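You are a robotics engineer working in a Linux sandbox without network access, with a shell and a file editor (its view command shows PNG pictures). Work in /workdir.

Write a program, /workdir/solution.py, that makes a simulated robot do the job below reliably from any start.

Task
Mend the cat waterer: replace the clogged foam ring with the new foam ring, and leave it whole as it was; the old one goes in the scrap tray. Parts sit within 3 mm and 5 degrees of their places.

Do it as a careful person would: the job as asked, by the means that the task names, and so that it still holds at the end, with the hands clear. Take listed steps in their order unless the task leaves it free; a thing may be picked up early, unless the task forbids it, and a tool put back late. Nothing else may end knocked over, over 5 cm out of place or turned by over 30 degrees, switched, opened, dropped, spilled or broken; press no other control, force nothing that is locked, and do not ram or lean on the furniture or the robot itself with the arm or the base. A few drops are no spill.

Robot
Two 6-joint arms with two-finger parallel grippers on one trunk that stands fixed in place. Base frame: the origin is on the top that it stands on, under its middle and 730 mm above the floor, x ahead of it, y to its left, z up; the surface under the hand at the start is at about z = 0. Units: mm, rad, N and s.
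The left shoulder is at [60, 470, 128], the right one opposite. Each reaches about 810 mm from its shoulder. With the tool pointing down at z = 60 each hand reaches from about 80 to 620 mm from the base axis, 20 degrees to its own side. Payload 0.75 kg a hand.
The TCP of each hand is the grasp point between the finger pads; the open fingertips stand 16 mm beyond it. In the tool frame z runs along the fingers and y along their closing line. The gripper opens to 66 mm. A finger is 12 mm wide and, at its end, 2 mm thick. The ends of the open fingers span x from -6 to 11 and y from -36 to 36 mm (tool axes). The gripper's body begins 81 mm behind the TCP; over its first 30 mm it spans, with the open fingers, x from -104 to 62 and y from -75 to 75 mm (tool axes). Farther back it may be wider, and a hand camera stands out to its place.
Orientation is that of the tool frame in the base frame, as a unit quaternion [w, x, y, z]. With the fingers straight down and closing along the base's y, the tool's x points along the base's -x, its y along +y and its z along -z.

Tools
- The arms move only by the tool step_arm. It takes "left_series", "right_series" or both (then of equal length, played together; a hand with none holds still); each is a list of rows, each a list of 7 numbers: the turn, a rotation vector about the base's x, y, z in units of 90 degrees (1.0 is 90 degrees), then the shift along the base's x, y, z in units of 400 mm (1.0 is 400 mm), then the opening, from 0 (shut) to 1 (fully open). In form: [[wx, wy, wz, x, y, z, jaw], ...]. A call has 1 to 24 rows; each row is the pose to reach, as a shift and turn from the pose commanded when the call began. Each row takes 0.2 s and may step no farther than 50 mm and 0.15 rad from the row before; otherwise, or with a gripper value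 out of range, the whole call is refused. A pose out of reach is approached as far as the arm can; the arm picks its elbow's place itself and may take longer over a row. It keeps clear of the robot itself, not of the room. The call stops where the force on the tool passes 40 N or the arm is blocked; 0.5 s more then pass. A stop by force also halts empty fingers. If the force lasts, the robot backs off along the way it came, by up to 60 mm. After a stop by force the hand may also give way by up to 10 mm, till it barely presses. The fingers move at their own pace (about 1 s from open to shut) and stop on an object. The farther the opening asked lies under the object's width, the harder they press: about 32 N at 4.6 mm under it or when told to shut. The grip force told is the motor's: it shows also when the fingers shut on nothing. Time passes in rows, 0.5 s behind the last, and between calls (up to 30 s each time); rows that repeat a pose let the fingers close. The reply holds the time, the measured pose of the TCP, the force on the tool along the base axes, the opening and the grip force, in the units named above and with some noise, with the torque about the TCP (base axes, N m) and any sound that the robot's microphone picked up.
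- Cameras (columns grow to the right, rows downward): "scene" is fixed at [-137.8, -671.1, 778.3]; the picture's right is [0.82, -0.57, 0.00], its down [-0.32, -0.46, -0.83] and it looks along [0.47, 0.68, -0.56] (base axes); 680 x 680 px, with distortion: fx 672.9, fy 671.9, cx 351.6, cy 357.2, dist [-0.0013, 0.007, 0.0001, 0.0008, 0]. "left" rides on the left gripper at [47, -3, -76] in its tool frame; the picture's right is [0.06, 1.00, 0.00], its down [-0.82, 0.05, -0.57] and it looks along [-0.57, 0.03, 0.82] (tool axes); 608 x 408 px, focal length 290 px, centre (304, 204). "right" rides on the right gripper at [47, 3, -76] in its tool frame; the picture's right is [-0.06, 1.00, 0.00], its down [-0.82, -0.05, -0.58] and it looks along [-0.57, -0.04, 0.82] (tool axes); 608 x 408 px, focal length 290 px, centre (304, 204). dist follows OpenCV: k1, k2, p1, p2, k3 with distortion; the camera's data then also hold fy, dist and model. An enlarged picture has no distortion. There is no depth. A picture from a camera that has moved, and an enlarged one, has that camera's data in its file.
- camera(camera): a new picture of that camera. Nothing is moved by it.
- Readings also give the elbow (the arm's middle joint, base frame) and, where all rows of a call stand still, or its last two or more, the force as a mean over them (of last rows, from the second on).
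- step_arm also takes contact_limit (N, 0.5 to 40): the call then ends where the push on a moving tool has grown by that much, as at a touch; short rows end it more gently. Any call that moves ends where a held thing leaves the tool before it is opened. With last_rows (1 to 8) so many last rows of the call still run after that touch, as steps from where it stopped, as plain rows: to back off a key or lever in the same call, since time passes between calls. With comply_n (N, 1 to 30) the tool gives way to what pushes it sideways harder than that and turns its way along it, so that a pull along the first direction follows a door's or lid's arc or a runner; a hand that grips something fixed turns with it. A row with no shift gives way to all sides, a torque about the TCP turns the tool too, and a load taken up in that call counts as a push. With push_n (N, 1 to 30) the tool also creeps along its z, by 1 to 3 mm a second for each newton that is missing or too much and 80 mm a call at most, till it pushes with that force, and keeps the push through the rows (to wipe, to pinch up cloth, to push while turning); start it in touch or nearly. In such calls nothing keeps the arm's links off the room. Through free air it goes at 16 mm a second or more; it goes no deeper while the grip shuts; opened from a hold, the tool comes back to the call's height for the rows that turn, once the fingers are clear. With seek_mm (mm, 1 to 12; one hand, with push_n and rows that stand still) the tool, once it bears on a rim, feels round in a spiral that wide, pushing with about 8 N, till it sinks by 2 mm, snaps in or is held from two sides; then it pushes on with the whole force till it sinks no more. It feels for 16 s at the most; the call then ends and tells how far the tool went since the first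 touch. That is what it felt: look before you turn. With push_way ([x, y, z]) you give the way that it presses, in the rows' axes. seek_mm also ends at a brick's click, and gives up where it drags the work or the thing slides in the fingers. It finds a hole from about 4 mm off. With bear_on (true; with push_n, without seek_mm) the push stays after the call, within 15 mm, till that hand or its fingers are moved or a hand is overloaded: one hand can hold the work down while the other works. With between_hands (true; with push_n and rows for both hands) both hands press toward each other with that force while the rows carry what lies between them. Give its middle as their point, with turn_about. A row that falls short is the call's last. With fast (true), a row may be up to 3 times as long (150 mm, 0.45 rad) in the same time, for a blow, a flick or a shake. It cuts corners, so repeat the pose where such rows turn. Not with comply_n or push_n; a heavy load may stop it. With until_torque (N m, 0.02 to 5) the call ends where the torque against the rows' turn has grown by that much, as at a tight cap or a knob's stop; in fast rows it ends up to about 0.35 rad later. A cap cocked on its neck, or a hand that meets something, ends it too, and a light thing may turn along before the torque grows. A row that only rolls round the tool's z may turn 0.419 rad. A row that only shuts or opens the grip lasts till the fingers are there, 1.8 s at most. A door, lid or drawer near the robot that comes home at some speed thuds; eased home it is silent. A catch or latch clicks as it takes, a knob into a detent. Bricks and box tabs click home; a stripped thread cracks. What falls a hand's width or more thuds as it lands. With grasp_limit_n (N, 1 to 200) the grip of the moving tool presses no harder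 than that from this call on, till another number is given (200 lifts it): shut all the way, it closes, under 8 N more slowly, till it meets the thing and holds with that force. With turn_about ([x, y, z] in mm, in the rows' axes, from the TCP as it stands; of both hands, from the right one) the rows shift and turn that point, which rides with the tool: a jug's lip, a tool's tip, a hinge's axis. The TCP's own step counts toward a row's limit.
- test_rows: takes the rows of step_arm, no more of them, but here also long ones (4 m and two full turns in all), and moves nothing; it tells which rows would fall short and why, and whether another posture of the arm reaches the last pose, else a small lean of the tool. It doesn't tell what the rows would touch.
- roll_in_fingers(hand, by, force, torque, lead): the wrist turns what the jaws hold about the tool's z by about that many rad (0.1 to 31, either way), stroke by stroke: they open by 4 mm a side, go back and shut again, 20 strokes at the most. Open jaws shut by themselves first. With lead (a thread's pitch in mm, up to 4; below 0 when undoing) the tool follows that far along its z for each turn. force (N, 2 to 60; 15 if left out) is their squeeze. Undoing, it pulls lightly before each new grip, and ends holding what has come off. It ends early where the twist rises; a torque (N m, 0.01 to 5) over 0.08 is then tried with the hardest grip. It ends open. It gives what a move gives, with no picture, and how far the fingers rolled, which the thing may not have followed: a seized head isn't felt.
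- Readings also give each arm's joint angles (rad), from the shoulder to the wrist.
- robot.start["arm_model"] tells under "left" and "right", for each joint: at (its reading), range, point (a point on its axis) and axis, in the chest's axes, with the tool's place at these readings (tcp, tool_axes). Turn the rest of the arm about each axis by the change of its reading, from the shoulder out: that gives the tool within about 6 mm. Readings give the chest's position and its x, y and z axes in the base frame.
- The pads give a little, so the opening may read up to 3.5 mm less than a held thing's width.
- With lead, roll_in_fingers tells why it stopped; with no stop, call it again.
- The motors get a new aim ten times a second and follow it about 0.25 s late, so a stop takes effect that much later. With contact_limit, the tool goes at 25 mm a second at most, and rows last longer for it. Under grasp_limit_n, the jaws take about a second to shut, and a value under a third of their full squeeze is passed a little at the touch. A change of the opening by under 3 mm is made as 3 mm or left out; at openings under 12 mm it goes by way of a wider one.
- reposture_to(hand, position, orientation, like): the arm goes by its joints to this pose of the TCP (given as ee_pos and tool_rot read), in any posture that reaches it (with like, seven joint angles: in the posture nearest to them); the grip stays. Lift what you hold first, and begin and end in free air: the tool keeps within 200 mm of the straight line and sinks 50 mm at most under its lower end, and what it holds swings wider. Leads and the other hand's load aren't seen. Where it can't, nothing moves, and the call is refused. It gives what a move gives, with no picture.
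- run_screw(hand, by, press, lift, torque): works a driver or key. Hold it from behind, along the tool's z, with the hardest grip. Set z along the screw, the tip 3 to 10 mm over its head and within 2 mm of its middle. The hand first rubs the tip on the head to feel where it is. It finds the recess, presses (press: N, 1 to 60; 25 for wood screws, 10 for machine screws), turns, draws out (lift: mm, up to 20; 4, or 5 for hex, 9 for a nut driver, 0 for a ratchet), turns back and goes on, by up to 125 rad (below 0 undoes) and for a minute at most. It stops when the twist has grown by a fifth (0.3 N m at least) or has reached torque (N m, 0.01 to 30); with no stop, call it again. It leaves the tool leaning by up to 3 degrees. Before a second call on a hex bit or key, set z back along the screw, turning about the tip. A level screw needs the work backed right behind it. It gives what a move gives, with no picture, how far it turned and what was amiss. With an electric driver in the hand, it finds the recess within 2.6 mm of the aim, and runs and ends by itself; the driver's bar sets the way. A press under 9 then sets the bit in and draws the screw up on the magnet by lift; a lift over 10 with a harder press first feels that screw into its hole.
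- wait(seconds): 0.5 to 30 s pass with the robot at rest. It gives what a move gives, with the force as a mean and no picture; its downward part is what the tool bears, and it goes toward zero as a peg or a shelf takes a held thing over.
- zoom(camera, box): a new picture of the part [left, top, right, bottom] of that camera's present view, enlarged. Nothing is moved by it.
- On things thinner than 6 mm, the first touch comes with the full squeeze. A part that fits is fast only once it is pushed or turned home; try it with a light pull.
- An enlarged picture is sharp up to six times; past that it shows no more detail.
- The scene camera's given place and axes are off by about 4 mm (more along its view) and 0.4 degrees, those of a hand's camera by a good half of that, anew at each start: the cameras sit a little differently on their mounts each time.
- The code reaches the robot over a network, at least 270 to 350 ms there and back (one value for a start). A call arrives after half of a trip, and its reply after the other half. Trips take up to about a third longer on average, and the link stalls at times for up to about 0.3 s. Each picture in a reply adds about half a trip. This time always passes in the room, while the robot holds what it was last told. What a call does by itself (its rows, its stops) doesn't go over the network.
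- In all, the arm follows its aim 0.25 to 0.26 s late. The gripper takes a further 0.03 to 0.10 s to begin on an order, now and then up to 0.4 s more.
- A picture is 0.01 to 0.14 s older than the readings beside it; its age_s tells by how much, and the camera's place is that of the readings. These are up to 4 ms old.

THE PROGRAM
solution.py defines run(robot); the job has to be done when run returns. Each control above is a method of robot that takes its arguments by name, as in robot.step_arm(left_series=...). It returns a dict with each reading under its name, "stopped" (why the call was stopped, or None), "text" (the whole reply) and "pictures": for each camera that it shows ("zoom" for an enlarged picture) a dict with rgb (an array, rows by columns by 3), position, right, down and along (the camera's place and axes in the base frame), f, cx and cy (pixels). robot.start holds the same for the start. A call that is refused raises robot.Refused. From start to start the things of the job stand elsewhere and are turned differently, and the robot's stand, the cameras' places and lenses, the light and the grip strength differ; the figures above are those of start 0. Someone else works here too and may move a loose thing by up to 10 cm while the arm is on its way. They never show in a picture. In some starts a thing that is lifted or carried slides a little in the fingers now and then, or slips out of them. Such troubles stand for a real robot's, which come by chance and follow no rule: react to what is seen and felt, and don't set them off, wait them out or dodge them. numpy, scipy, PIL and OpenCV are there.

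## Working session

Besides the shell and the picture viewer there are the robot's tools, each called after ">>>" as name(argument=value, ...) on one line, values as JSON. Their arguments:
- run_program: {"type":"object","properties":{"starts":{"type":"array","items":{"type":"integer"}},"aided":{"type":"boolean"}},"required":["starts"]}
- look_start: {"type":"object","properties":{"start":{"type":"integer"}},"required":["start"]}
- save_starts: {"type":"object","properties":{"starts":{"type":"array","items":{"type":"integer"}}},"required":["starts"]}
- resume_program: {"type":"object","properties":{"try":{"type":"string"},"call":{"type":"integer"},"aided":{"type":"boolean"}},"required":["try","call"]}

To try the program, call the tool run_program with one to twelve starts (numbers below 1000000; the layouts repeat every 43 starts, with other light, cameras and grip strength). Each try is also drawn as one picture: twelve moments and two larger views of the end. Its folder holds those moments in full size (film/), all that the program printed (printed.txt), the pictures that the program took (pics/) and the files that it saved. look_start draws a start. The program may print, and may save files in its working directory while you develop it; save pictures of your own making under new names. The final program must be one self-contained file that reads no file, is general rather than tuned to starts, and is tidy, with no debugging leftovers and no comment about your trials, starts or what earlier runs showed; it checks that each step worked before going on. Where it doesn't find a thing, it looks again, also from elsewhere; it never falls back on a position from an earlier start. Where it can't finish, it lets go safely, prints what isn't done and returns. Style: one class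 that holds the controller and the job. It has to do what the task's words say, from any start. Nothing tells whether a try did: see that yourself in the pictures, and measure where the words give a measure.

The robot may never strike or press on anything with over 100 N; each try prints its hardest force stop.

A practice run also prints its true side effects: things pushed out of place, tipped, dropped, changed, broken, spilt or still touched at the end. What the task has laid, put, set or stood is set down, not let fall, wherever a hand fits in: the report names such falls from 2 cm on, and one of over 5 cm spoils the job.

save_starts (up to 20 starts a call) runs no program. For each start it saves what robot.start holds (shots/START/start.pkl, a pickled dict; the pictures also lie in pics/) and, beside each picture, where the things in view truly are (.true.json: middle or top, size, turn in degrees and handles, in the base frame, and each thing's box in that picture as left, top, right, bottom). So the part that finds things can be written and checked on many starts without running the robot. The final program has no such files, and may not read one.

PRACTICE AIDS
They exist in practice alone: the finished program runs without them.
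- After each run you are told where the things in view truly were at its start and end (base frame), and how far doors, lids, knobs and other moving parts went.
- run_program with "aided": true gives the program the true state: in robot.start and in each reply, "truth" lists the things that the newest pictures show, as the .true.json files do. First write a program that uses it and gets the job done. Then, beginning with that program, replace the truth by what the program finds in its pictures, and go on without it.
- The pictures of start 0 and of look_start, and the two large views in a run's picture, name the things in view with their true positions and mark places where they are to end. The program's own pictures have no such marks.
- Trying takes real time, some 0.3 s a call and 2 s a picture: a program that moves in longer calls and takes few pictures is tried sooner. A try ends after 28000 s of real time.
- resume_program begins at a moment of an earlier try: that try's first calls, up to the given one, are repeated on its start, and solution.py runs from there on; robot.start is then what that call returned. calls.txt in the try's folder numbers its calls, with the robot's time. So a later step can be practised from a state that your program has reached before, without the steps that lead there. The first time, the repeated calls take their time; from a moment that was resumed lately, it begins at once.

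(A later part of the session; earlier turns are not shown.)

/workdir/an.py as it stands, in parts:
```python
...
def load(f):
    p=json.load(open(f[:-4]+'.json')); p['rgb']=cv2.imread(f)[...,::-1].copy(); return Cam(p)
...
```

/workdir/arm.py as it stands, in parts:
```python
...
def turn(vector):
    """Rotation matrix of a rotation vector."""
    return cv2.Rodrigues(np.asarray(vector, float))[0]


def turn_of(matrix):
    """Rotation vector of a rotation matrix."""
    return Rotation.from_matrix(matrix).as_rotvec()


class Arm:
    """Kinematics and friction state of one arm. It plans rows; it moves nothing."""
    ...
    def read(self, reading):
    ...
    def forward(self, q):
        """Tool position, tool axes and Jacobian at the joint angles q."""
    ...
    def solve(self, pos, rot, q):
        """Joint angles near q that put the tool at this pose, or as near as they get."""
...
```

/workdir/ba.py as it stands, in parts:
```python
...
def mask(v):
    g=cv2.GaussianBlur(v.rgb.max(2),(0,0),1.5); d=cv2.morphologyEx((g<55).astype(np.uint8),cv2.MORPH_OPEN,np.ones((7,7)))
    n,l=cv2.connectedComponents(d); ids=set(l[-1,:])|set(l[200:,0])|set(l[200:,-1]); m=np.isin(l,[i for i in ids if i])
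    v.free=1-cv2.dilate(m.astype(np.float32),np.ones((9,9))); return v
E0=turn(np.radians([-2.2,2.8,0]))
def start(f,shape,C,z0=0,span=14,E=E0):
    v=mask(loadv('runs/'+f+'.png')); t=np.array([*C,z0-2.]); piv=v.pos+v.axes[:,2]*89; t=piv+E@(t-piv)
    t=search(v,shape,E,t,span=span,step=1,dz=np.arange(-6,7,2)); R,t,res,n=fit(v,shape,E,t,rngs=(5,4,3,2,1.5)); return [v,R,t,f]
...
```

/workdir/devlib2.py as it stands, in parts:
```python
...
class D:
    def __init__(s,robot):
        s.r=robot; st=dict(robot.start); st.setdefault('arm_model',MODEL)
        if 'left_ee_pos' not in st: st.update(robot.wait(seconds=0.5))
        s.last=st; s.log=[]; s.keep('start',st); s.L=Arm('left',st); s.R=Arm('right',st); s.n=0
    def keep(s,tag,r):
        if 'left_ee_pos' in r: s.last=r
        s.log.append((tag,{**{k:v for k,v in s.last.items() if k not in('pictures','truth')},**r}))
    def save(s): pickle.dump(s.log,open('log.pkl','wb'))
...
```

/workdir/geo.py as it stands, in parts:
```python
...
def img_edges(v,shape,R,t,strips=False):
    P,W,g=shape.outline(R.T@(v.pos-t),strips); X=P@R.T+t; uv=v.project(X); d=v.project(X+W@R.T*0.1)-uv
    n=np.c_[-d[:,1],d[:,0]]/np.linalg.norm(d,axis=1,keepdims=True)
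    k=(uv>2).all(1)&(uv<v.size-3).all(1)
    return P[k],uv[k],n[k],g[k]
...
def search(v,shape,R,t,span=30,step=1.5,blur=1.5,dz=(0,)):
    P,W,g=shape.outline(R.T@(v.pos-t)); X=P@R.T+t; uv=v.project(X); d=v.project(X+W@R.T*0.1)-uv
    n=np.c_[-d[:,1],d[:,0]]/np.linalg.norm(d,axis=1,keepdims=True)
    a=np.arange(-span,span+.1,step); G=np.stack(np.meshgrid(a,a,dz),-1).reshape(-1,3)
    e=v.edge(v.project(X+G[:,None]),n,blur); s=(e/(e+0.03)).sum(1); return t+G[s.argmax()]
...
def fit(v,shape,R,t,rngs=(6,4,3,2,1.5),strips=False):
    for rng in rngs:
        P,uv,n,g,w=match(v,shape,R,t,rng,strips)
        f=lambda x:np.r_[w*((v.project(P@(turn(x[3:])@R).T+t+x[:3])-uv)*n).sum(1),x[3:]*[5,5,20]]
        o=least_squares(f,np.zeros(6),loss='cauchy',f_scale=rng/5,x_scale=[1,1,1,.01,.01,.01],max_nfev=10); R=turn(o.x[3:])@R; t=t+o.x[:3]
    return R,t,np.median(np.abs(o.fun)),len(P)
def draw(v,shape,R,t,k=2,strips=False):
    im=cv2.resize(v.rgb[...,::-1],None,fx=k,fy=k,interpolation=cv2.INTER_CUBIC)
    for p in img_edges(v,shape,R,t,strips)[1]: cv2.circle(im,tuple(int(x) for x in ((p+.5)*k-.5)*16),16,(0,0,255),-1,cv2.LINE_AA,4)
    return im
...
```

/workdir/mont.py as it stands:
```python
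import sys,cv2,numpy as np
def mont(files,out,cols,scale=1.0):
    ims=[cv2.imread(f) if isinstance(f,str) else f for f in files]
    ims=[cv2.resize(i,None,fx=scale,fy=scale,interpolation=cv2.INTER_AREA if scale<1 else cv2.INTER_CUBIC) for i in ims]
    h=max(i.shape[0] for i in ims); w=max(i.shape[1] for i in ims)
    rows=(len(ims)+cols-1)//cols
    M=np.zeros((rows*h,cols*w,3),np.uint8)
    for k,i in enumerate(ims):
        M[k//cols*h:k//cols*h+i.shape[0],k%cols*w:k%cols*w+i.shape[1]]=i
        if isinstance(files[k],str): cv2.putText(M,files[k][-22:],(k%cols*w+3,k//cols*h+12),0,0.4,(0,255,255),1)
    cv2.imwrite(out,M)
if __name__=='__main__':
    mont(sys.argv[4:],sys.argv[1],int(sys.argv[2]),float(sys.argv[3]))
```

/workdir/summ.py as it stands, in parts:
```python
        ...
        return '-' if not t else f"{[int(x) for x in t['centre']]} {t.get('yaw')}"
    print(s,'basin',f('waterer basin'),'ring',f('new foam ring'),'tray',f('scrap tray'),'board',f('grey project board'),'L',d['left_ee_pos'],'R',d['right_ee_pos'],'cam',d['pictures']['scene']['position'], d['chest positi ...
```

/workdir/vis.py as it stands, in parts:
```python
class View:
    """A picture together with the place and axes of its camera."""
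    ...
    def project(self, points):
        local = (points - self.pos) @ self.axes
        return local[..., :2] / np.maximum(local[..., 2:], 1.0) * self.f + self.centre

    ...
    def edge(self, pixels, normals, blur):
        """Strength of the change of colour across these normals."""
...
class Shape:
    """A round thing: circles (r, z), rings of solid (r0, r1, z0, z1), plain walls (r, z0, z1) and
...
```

```bash
cd /workdir && cat > b2.py <<'E'
exec(open('ba.py').read())
steel=Shape([(86,86.3),(81.7,86.7),(78.1,81.9),(28.5,82.5),(25.2,108.2),(21.5,108.5)],[(21.5,26,83,108.5),(82,86,73,86),(0,25,134,141)],strips=[(24,62,74,82,2.2)])
flower=Shape([(9.3,141)])
for run in ('010_start17','010_start6'):
    L=pickle.load(open(f'runs/{run}/log.pkl','rb')); st=L[0][1]; a=Arm('left',st)
    C=[t['centre'][:2] for t in st['truth'] if t['name']=='waterer basin'][0] if 'truth' in st else json.load(open('shots/%s/pics/000_scene.true.json'%run.split('start')[1]))
    if isinstance(C,(list,dict)) and not np.isscalar(C[0] if isinstance(C,list) else None):
        C=[t['centre'][:2] for t in (C if isinstance(C,list) else C['things']) if t['name']=='waterer basin'][0]
    last=st; E=E0 if '17' in run else np.eye(3); prev=a.q; print(run,C); way=np.zeros(6); t=None
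    for tag,x in L[1:]:
        if 'left_ee_pos' in x:
            a.read(x); d=a.q-prev; way=np.where(np.abs(d)>0.0008,np.sign(d),way); prev=a.q
        if 'left' in x.get('pictures',{}):
            v=mask(View(x['pictures']['left'])); piv=a.pos
            if t is None:
                t=piv+E@(np.array([*C,0.])-piv); t=search(v,steel,E,t,span=40,step=1.5,dz=np.arange(-9,10,3)); R=E
                R,t,res,n=fit(v,steel+flower,R,t,rngs=(8,8,6,6,4,3,2))
                best=max(np.arange(-7,8,1.),key=lambda y:(lambda P,uv,n,g:v.edge(uv[g>5],n[g>5],1.0).sum())(*img_edges(v,steel,R@turn(np.radians([0,0,y])),t,True))); R=R@turn(np.radians([0,0,best]))
            else:
                t=search(v,steel,R,t,span=14,step=1,dz=np.arange(-4,5,2))
            R,t,res,n=fit(v,steel+flower,R,t,rngs=(4,3,2,1.5,1.5),strips=True)
            true=np.array([*C,0])+R.T@(a.pos-t); e=np.r_[true-a.pos,turn_of(R.T)]
            print(a.pos.round(0),way.astype(int),e[:3],np.degrees(e[3:]),'dq',(np.linalg.solve(a.forward(a.q)[2],e)*1e3).round(0),'%.2f'%res)
E
time python3 b2.py
```

```text
010_start17 [360.0, 150.0]
[360. 150. 219.] [-1 -1 -1  1 -1 -1] [0.02 1.07 1.12] [ 2.47 -2.52 -1.83] dq [ 26.  -2.  -1. -62.   4.  -9.] 0.14
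[359. 151. 198.] [-1 -1  1 -1  1 -1] [0.23 1.38 1.16] [ 2.39 -2.54 -2.07] dq [ 25.  -3.   0. -61.   3. -10.] 0.12
[360. 150. 180.] [-1 -1  1  1 -1 -1] [-0.14  1.13  1.69] [ 2.46 -2.59 -2.22] dq [ 27.  -3.  -1. -62.   4.  -8.] 0.11
[360. 149. 200.] [ 1  1  1 -1 -1 -1] [-0.01  1.2   1.29] [ 2.41 -2.56 -2.02] dq [ 26.  -3.   0. -61.   3.  -9.] 0.14
[364. 150. 199.] [-1 -1  1 -1 -1  1] [-0.13  1.43  1.3 ] [ 2.38 -2.56 -2.06] dq [ 26.  -5.   2. -61.   2. -10.] 0.13
[359. 150. 200.] [ 1  1 -1  1  1  1] [0.01 1.18 1.23] [ 2.39 -2.57 -2.01] dq [ 26.  -3.   0. -61.   3.  -9.] 0.12
[360. 153. 199.] [ 1 -1  1 -1 -1  1] [-0.02  0.95  1.23] [ 2.46 -2.5  -2.04] dq [ 27.  -2.  -1. -61.   4.  -8.] 0.10
[360. 150. 199.] [ 1  1 -1  1 -1  1] [-0.13  1.3   1.28] [ 2.41 -2.56 -2.03] dq [ 26.  -4.   1. -61.   3.  -9.] 0.12
[361. 149. 260.] [-1  1 -1  1  1 -1] [-0.14  0.54  0.69] [ 2.41 -2.5  -1.31] dq [ 27.  -1.  -1. -62.   3.  -9.] 0.14
[320. 150. 231.] [-1 -1 -1  1  1 -1] [0.88 0.79 0.73] [ 2.36 -2.73 -1.81] dq [ 28.   1.  -4. -63.   5.  -8.] 0.11
[360. 150. 200.] [-1  1 -1  1 -1 -1] [0.04 1.72 1.27] [ 2.36 -2.54 -2.04] dq [ 25.  -5.   3. -61.   2. -10.] 0.12
[360. 209. 230.] [ 1  1 -1  1  1  1] [0.5  0.89 1.46] [ 2.73 -2.22 -1.84] dq [ 28.   1.  -6. -61.   7.  -6.] 0.11
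[359. 150. 199.] [-1  1 -1  1  1  1] [0.01 1.54 1.34] [ 2.39 -2.54 -2.03] dq [ 25.  -4.   1. -61.   3. -10.] 0.14
[360.  90. 230.] [ 1 -1 -1 -1  1 -1] [-1.51  0.96  0.5 ] [ 2.17 -2.86 -1.36] dq [ 27.  -9.  14. -64.  -6. -10.] 0.13
[360. 150. 199.] [ 1  1  1 -1 -1  1] [-0.08  1.27  1.38] [ 2.39 -2.56 -2.04] dq [ 26.  -4.   1. -61.   3.  -9.] 0.10
010_start6 [360.0, 200.0]
[360. 200. 220.] [ 1 -1 -1 -1  1  1] [-2.16 -5.05 -1.57] [ 0.21 -3.31 -1.14] dq [ 33. -22.  35. -41. -53.  13.] 0.10
[360. 200. 201.] [-1  1 -1  1  1 -1] [-2.15 -4.95 -1.65] [ 0.28 -3.29 -1.2 ] dq [ 33. -21.  33. -42. -52.  15.] 0.09
[360. 200. 180.] [ 1 -1  1 -1 -1 -1] [-2.12 -4.62 -1.12] [ 0.18 -3.3  -1.39] dq [ 32. -22.  33. -41. -52.  13.] 0.11
[360. 200. 200.] [-1 -1  1  1  1 -1] [-2.21 -4.94 -1.56] [ 0.28 -3.28 -1.21] dq [ 34. -21.  33. -42. -52.  15.] 0.11
[364. 200. 201.] [-1  1 -1  1 -1 -1] [-2.27 -4.69 -1.5 ] [ 0.24 -3.28 -1.23] dq [ 33. -22.  35. -41. -53.  13.] 0.11
[360. 200. 199.] [-1  1  1  1 -1 -1] [-2.15 -4.78 -1.61] [ 0.27 -3.29 -1.22] dq [ 33. -21.  34. -42. -52.  14.] 0.11
[360. 203. 200.] [-1 -1  1  1  1 -1] [-2.3  -4.93 -1.36] [ 0.26 -3.3  -1.24] dq [ 34. -22.  33. -42. -52.  14.] 0.10
[360. 200. 200.] [-1 -1  1  1 -1 -1] [-2.19 -5.03 -1.36] [ 0.3  -3.3  -1.23] dq [ 34. -21.  32. -42. -51.  15.] 0.11
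[360. 200. 261.] [ 1  1 -1 -1 -1  1] [-1.8  -5.79 -2.16] [ 0.27 -3.2  -0.84] dq [ 34. -20.  35. -41. -53.  13.] 0.10
[320. 200. 230.] [ 1 -1  1  1 -1  1] [-2.12 -5.51 -1.88] [-0.05 -3.32 -1.13] dq [ 36. -19.  30. -41. -52.  16.] 0.10
[360. 200. 199.] [-1  1 -1  1 -1  1] [-2.22 -4.86 -1.43] [ 0.21 -3.28 -1.24] dq [ 33. -22.  34. -41. -52.  13.] 0.10
[360. 260. 230.] [ 1 -1  1 -1 -1  1] [-1.63 -4.65 -1.39] [ 0.6  -3.28 -1.09] dq [ 35. -23.  33. -41. -51.  16.] 0.11
[360. 200. 200.] [-1 -1  1 -1  1 -1] [-2.39 -4.82 -1.51] [ 0.2  -3.26 -1.24] dq [ 33. -22.  35. -41. -53.  13.] 0.10
[360. 140. 231.] [ 1  1 -1 -1  1  1] [-3.04 -5.35 -2.  ] [-0.2  -3.24 -0.95] dq [ 31. -26.  45. -40. -60.  10.] 0.13
[360. 200. 199.] [-1 -1  1  1 -1 -1] [-2.19 -4.79 -1.63] [ 0.23 -3.31 -1.2 ] dq [ 33. -22.  34. -42. -53.  14.] 0.11
real	0m7.957s
user	0m6.870s
sys	0m1.675s
```

```bash
cd /workdir && cat > b3.py <<'E'
exec(open('ba.py').read())
basin=Shape([(84.7,76.7),(79.15,77.5),(77.65,58.2),(69.7,57.9),(69.5,20.8),(63.6,14.8),(27.5,47),(19.3,47.5),(4,58)],[(80,85,9,79),(70.5,85,9,59),(0,28,15,47)])
L=pickle.load(open('runs/013_start17/log.pkl','rb'))
for tag,x in L:
    if 'left' in x.get('pictures',{}): p=x['pictures']['left']; print(x['time'],x['left_ee_pos'],np.array(p['position']),p.get('age_s'),[t['centre'] for t in x.get('truth',[]) if 'basin' in t['name']])
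V=[start('013_start17/pics/'+x,basin,(333,130)) for x in ('229_left','231_left','233_left','235_left')]
for v,R,t,f in V: piv=v.pos+v.axes[:,2]*89; print('   ',f[-12:],np.degrees(turn_of(R))[:2],piv+R.T@(t-piv),'piv',piv)
mont([draw(V[i][0],basin,V[i][1],V[i][2],2)[:500,200:950] for i in (1,2)],'m.png',2,1)
E
python3 b3.py
```

```text
247.2 [356.8, 139.0, 168.6] [314.1 135.5 246.7] 0.034 [[355.0, 142.0, 44.0]]
269.9 [217.7, 483.0, 100.7] [176.7 475.6 179.9] 0.049 [[333.0, 130.0, 44.0]]
273.6 [170.7, 481.2, 169.7] [126.9 478.5 247. ] 0.048 [[333.0, 130.0, 44.0]]
275.6 [145.7, 519.0, 149.8] [101.7 516.7 226.9] 0.029 [[333.0, 130.0, 44.0]]
278.0 [195.9, 440.7, 154.0] [154.3 437.7 232.7] 0.019 [[333.0, 130.0, 44.0]]
280.1 [213.9, 479.9, 129.7] [171.3 477.6 206.9] 0.023 [[333.0, 130.0, 44.0]]
286.7 [309.7, 141.3, 187.7] [266.9 137.3 265.7] 0.02 [[333.0, 130.0, 44.0]]
288.7 [285.9, 180.5, 171.9] [242.2 178.7 248.9] 0.024 [[333.0, 130.0, 44.0]]
291.1 [334.2, 101.7, 172.5] [291.2  97.8 250.8] 0.023 [[333.0, 130.0, 44.0]]
293.1 [356.5, 141.4, 148.5] [313.4 138.9 226.1] 0.027 [[333.0, 130.0, 44.0]]
293.1 [356.5, 141.4, 148.5] [313.4 138.9 226.1] 0.024 [[333.0, 130.0, 44.0]]
298.4 [355.3, 142.1, 101.9] [312.5 139.1 180.1] 0.045 [[333.0, 130.0, 44.0]]
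302.4 [353.6, 140.4, 59.7] [310.4 137.8 137.5] 0.027 [[333.0, 130.0, 44.0]]
308.8 [356.6, 140.2, 65.3] [312.4 137.7 142.5] 0.048 [[333.0, 130.0, 44.0]]
318.1 [354.9, 140.8, 89.9] [311.7 138.2 167.9] 0.037 [[333.0, 130.0, 44.0]]
    ics/229_left [-2.04  2.98] [334.48 128.39  -1.65] piv [314.92 140.11 190.82]
    ics/231_left [-2.11  2.9 ] [335.63 129.09  -1.37] piv [290.57 180.36 174.21]
    ics/233_left [-1.82  3.16] [333.82 126.87  -1.82] piv [339.12 100.36 175.85]
    ics/235_left [-2.03  2.95] [335.63 126.11  -2.22] piv [361.53 141.14 151.27]
```

View /workdir/m.png

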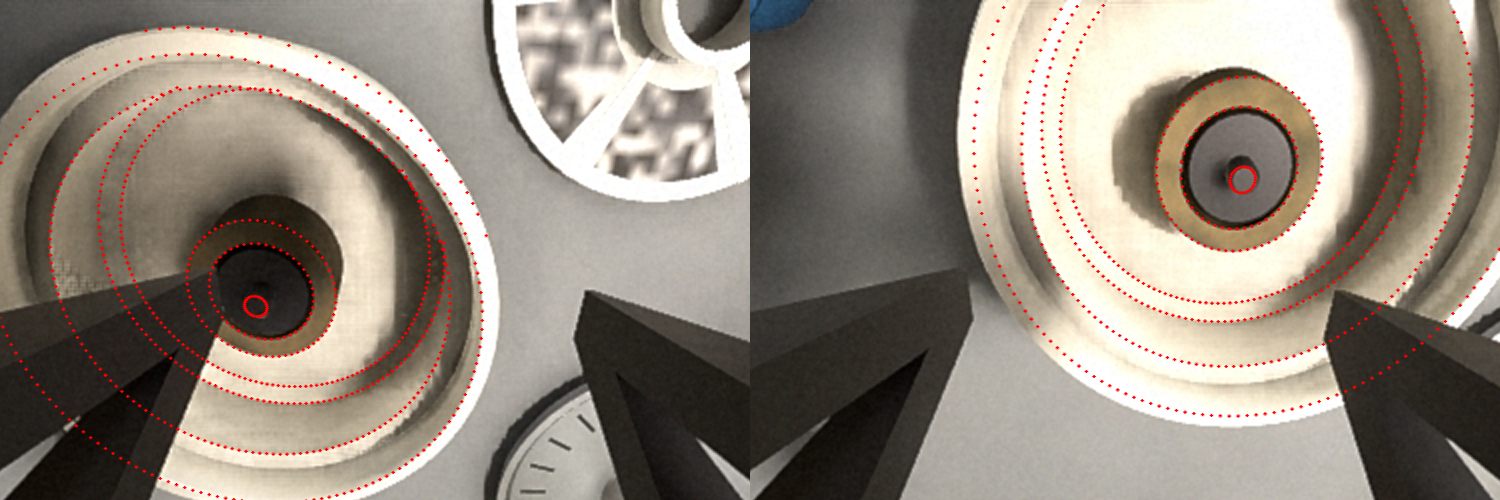

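```bash
cd /workdir && cat > f1.py <<'E'
exec(open('geo.py').read())
from mont import mont
ims=[];out={}
for h in ('left','right'):
  T=[]
  for s in range(45):
    st=pickle.load(open(f'shots/{s}/start.pkl','rb')); v=View(st['pictures'][h]); a=Arm(h,st)
    T.append(np.r_[a.rot.T@(v.pos-a.pos),np.degrees(turn_of(a.rot.T@v.axes)),a.gap])
    if s in (0,3,7): ims.append(cv2.resize(np.hstack([v.rgb[110:210,150:240],v.rgb[110:210,365:455]])[...,::-1],None,fx=3,fy=3,interpolation=cv2.INTER_CUBIC))
  print(h,np.mean(T,0),np.std(T,0))
mont([np.clip(255*(i/255.)**.6,0,255).astype(np.uint8) for i in ims],'m.png',3,0.9)
E
python3 f1.py
```

```text
left [ 46.48  -3.84 -75.81 -28.06 -26.47  83.63  65.98] [0.17 0.14 0.13 0.07 0.08 0.06 0.07]
right [ 47.39   1.98 -74.09 -26.86 -28.52  90.24  65.98] [0.18 0.15 0.16 0.09 0.06 0.07 0.07]
```

View /workdir/m.png

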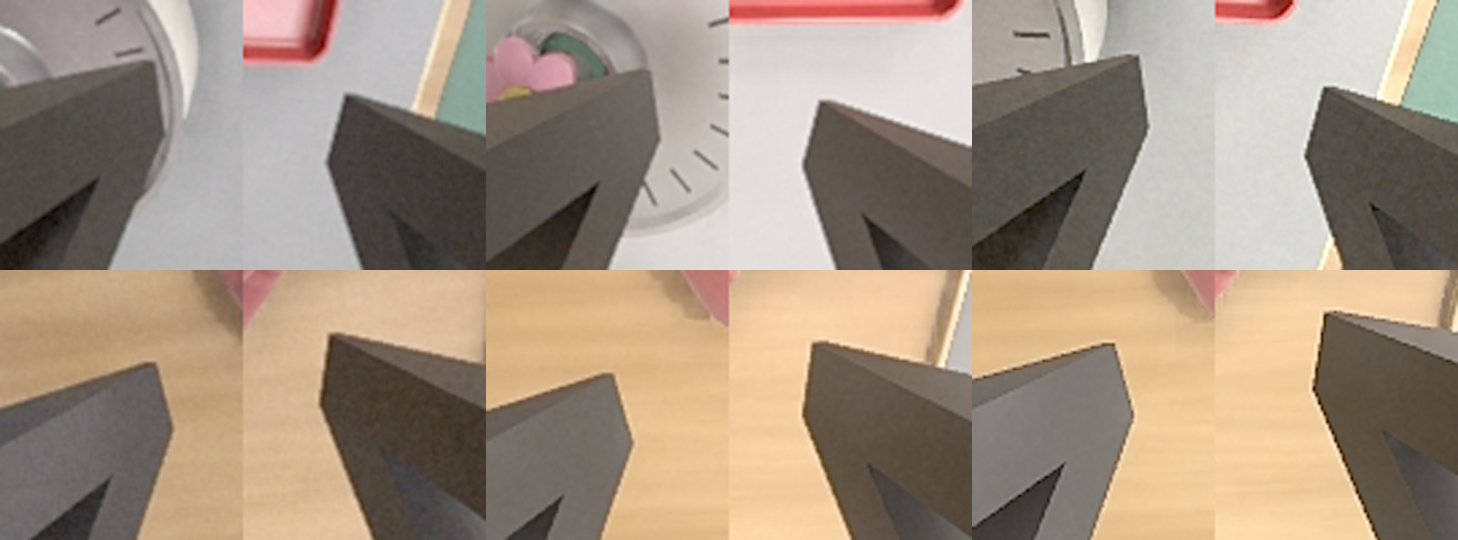

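```bash
cd /workdir && cat > f2.py <<'E'
exec(open('geo.py').read())
def fingers(p,gap=66):
    # p: x of near corner, x of far corner, z, near slope(dy/dz), far slope (dx/dz), thickness
    P=[];W=[]
    for s in (-1,1):
        y=s*gap/2
        for a,b,n in (([p[0],y,p[2]],[p[1],y,p[2]],8),([p[1],y,p[2]],[p[1]-20*p[4],y,p[2]-20],8),([p[0],y+s*p[5],p[2]],[p[0]+20*0.2,y+s*(p[5]+20*p[3]),p[2]-20],8)):
            a,b=np.array(a),np.array(b); f=(np.arange(n)+1)/(n+1); P.append(a+f[:,None]*(b-a)); W.append(np.tile(b-a,(n,1))/np.linalg.norm(b-a))
    return np.vstack(P),np.vstack(W)
D=[]
for h in ('left','right'):
  for s in range(45):
    st=pickle.load(open(f'shots/{s}/start.pkl','rb')); v=View(st['pictures'][h]); a=Arm(h,st)
    v.pos=a.rot.T@(v.pos-a.pos); v.axes=a.rot.T@v.axes; D.append([v,np.zeros(3),h])
v=D[0][0]
for px,y in (((205.6,133),-33),((211,159.3),-33),((403.5,145.2),33),((396.5,170),33)):
    r=v.axes@np.r_[(np.array(px)-v.centre)/v.f,1]; print(v.pos+r*(y-v.pos[1])/r[1])
p=np.array([5.5,-5.5,16,0.3,0.25,1.5])
def nrm(v,X,W):
    uv=v.project(X); d=v.project(X+W*.1)-uv; return uv,np.c_[-d[:,1],d[:,0]]/np.linalg.norm(d,axis=1,keepdims=True)
for it in range(4):
    M=[]
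    for e in D:
        v=e[0]; P,W=fingers(p); uv,n=nrm(v,P+e[1],W)
        if it<2:
            a=np.arange(-7,7.1,.5); G=np.stack(np.meshgrid(a,a,a[::2]),-1).reshape(-1,3); s=v.edge(v.project(P+G[:,None]),n,1.5); e[1]=G[(s/(s+.1)).sum(1).argmax()]; uv,n=nrm(v,P+e[1],W)
        s=np.arange(-5,5.1,.25); q=v.edge(uv[:,None]+n[:,None]*s[:,None],n[:,None],1.0); M.append((uv+n*s[q.argmax(1)][:,None],n))
    def f(x):
        P,W=fingers(p+x[:6]); T=np.array([e[1] for e in D])+x[6:].reshape(-1,3)
        return np.concatenate([((e[0].project(P+t)-m[0])*m[1]).sum(1) for e,t,m in zip(D,T,M)]+[T.ravel()*.02,[(p[2]+x[2]-16)*10,(p[0]+p[1]+x[0]+x[1])*10]])
    o=least_squares(f,np.zeros(6+3*len(D)),loss='soft_l1',f_scale=.5,max_nfev=6); p=p+o.x[:6]
    for e,d in zip(D,o.x[6:].reshape(-1,3)): e[1]=e[1]+d
    T=np.array([e[1] for e in D]); print(p,np.median(abs(o.fun)),'L',T[:45].mean(0),T[:45].std(0),'R',T[45:].mean(0),T[45:].std(0),abs(T).max(0))
print(T[17],T[6],T[45+17])
E
time python3 f2.py
```

```text
[  9.97 -33.    13.29]
[ -0.25 -33.    15.06]
[ 8.1 33.  16.7]
[-1.62 33.   16.89]
[ 5.25 -5.46 16.21  0.35  0.15  1.42] 0.5223803138392342 L [ 3.24 -1.08 -0.98] [1.67 1.44 2.43] R [ 3.93 -0.8   1.05] [1.58 1.29 2.58] [7.02 4.   7.  ]
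[ 4.71 -4.9  16.42  0.43  0.17  2.62] 0.22045414258113116 L [ 2.89 -1.05 -0.38] [1.68 1.44 2.32] R [ 3.66 -0.82  1.47] [1.73 1.28 2.76] [7.87 4.1  8.7 ]
[ 4.56 -4.56 16.01  0.44  0.17  4.39] 0.2293656028156274 L [ 2.58 -1.04  0.04] [1.69 1.44 2.31] R [ 3.34 -0.82  1.87] [1.75 1.29 2.75] [7.56 4.14 9.04]
[ 4.59 -4.59 16.    0.44  0.17  4.24] 0.2347788427780641 L [ 2.6  -1.04  0.04] [1.69 1.45 2.31] R [ 3.36 -0.82  1.89] [1.74 1.28 2.76] [7.55 4.1  9.07]
[ 0.63 -2.25  5.62] [ 0.4  -1.05  3.25] [ 4.79 -1.26  0.34]
real	0m19.446s
user	0m22.799s
sys	0m1.292s
```

```bash
cd /workdir && python3 - <<'E'
import cv2,numpy as np
from mont import mont
g=lambda f:np.clip(255*(cv2.imread(f)/255.)**.6,0,255).astype(np.uint8)
a=g('runs/012_start17/pics/187_scene.png')[60:520,130:560]; b=g('runs/006_start17/pics/004_right.png'); c=g('runs/012_start17/pics/177_right.png')
mont([a,b,c],'m.png',3,0.9)
E
```

```text
(no output)
```

View /workdir/m.png

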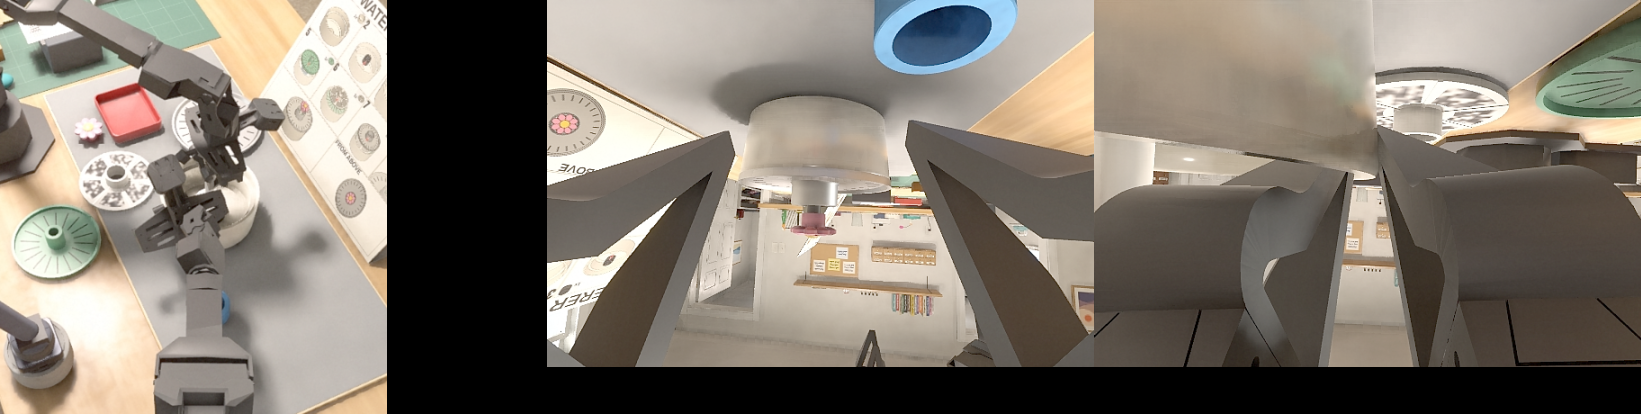

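```bash
cd /workdir && python3 - <<'E'
import pickle,glob
seen=set()
for f in sorted(glob.glob('runs/*/log.pkl')):
    L=pickle.load(open(f,'rb'))
    for i,(tag,x) in enumerate(L):
        if tag=='step' and x.get('stopped'):
            nxt=[y for t,y in L[i+1:] if t=='step'][:1]
            print(f[5:8],x['left_ee_pos'],'->',nxt and nxt[0]['left_ee_pos'],x['left_force'],nxt and nxt[0]['left_force'], '' if x['stopped'][20:] in seen else x['stopped']); seen.add(x['stopped'][20:])
print(x.keys()); print([y['text'] for t,y in L if t=='step'][3])
E
grep -h "heard" runs/*/printed.txt | cut -c1-250 | head
```

```text
007 [227.2, 402.3, 26.8] -> [227.2, 402.8, 26.8] [-1.5, 0.7, -0.6] [1.7, -0.1, -1.1] stopped in row 10 (left hand): the force on the tool changed by as much as was asked; the commanded pose now lies on the row's line, as far along as the tool got
007 [364.4, 148.5, 137.4] -> [461.9, 323.4, 159.3] [0.4, -0.3, -2.0] [0.8, 0.9, -13.5] stopped in row 5 (left hand): the held thing left the tool; the commanded pose is now the measured one
007 [469.7, 326.6, 114.5] -> [468.6, 326.4, 114.8] [0.0, -2.3, 0.8] [-2.3, 0.4, 8.9] stopped in row 3 (left hand): the force on the tool changed by as much as was asked; the commanded pose now lies on the row's line, as far along as the tool got
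013 [212.9, 479.2, 70.0] -> [212.1, 479.3, 70.0] [-1.1, 0.3, -0.3] [-0.9, -0.5, 0.0] 
013 [353.6, 140.4, 59.7] -> [356.6, 140.2, 65.3] [-0.6, -0.2, 2.5] [0.5, -0.1, 0.8] 
dict_keys(['stopped', 'text', 'time', 'left_ee_pos', 'left_tool_rot', 'left_force', 'left_mean force', 'left_ft_torque', 'left_finger_gap', 'left_grip_force', 'left_joint angles', 'left_elbow', 'right_ee_pos', 'right_tool_rot', 'right_force', 'right_mean force', 'right_ft_torque', 'right_finger_gap', 'right_grip_force', 'right_joint angles', 'right_elbow', "left joints allow a turn about the tool's z of", 'chest position', 'chest axes', 'taken', 'truth', 'pictures'])
time: 255.9
left_ee_pos: [356.8, 139.0, 168.7]
left_tool_rot: [-0.023, -0.022, 0.999, -0.014]
left_force: [0.3, -1.2, -3.4]
left_ft_torque: [-0.04, -0.04, 0.0]
left_finger_gap: 14.5
left_grip_force: 30.2
left_joint angles: [0.815, 0.307, 0.0, 1.356, 0.056, 1.489, 0.853]
left_elbow: [161.0, 363.0, 396.2]
right_ee_pos: [324.4, -75.5, 202.6]
right_tool_rot: [-0.332, 0.635, -0.622, -0.316]
right_force: [3.2, 2.6, -0.4]
right_ft_torque: [0.01, 0.0, -0.05]
right_finger_gap: 66.0
right_grip_force: 0.1
right_joint angles: [0.724, 0.035, 0.0, 1.902, 1.051, 0.768, -1.501]
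right_elbow: [111.9, -424.1, 426.1]
right joints allow a turn about the tool's z of: [4.538, -1.571]
chest position: [0.1, 0.0, 128.0]
chest axes: [[1.0, 0.0, 0.0], [0.0, 1.0, 0.0], [0.0, 0.0, 1.0]]
up t 25.4 p [359.8 150.9 139.6] rot [-1.3  3.4  1.8] F [-1.9, 2.9, -0.7] T [-0.03, -0.06, -0.01] gap 49.1 14.1  ['heard: pop']
pull p [360.  138.3 127.3] rot [-1.6 -1.5 -0.4] F [ 2.2 -1.6 -0.7] T [0.07, 0.02, 0.0] gap 14.5 29.6  ['heard: pop']
```

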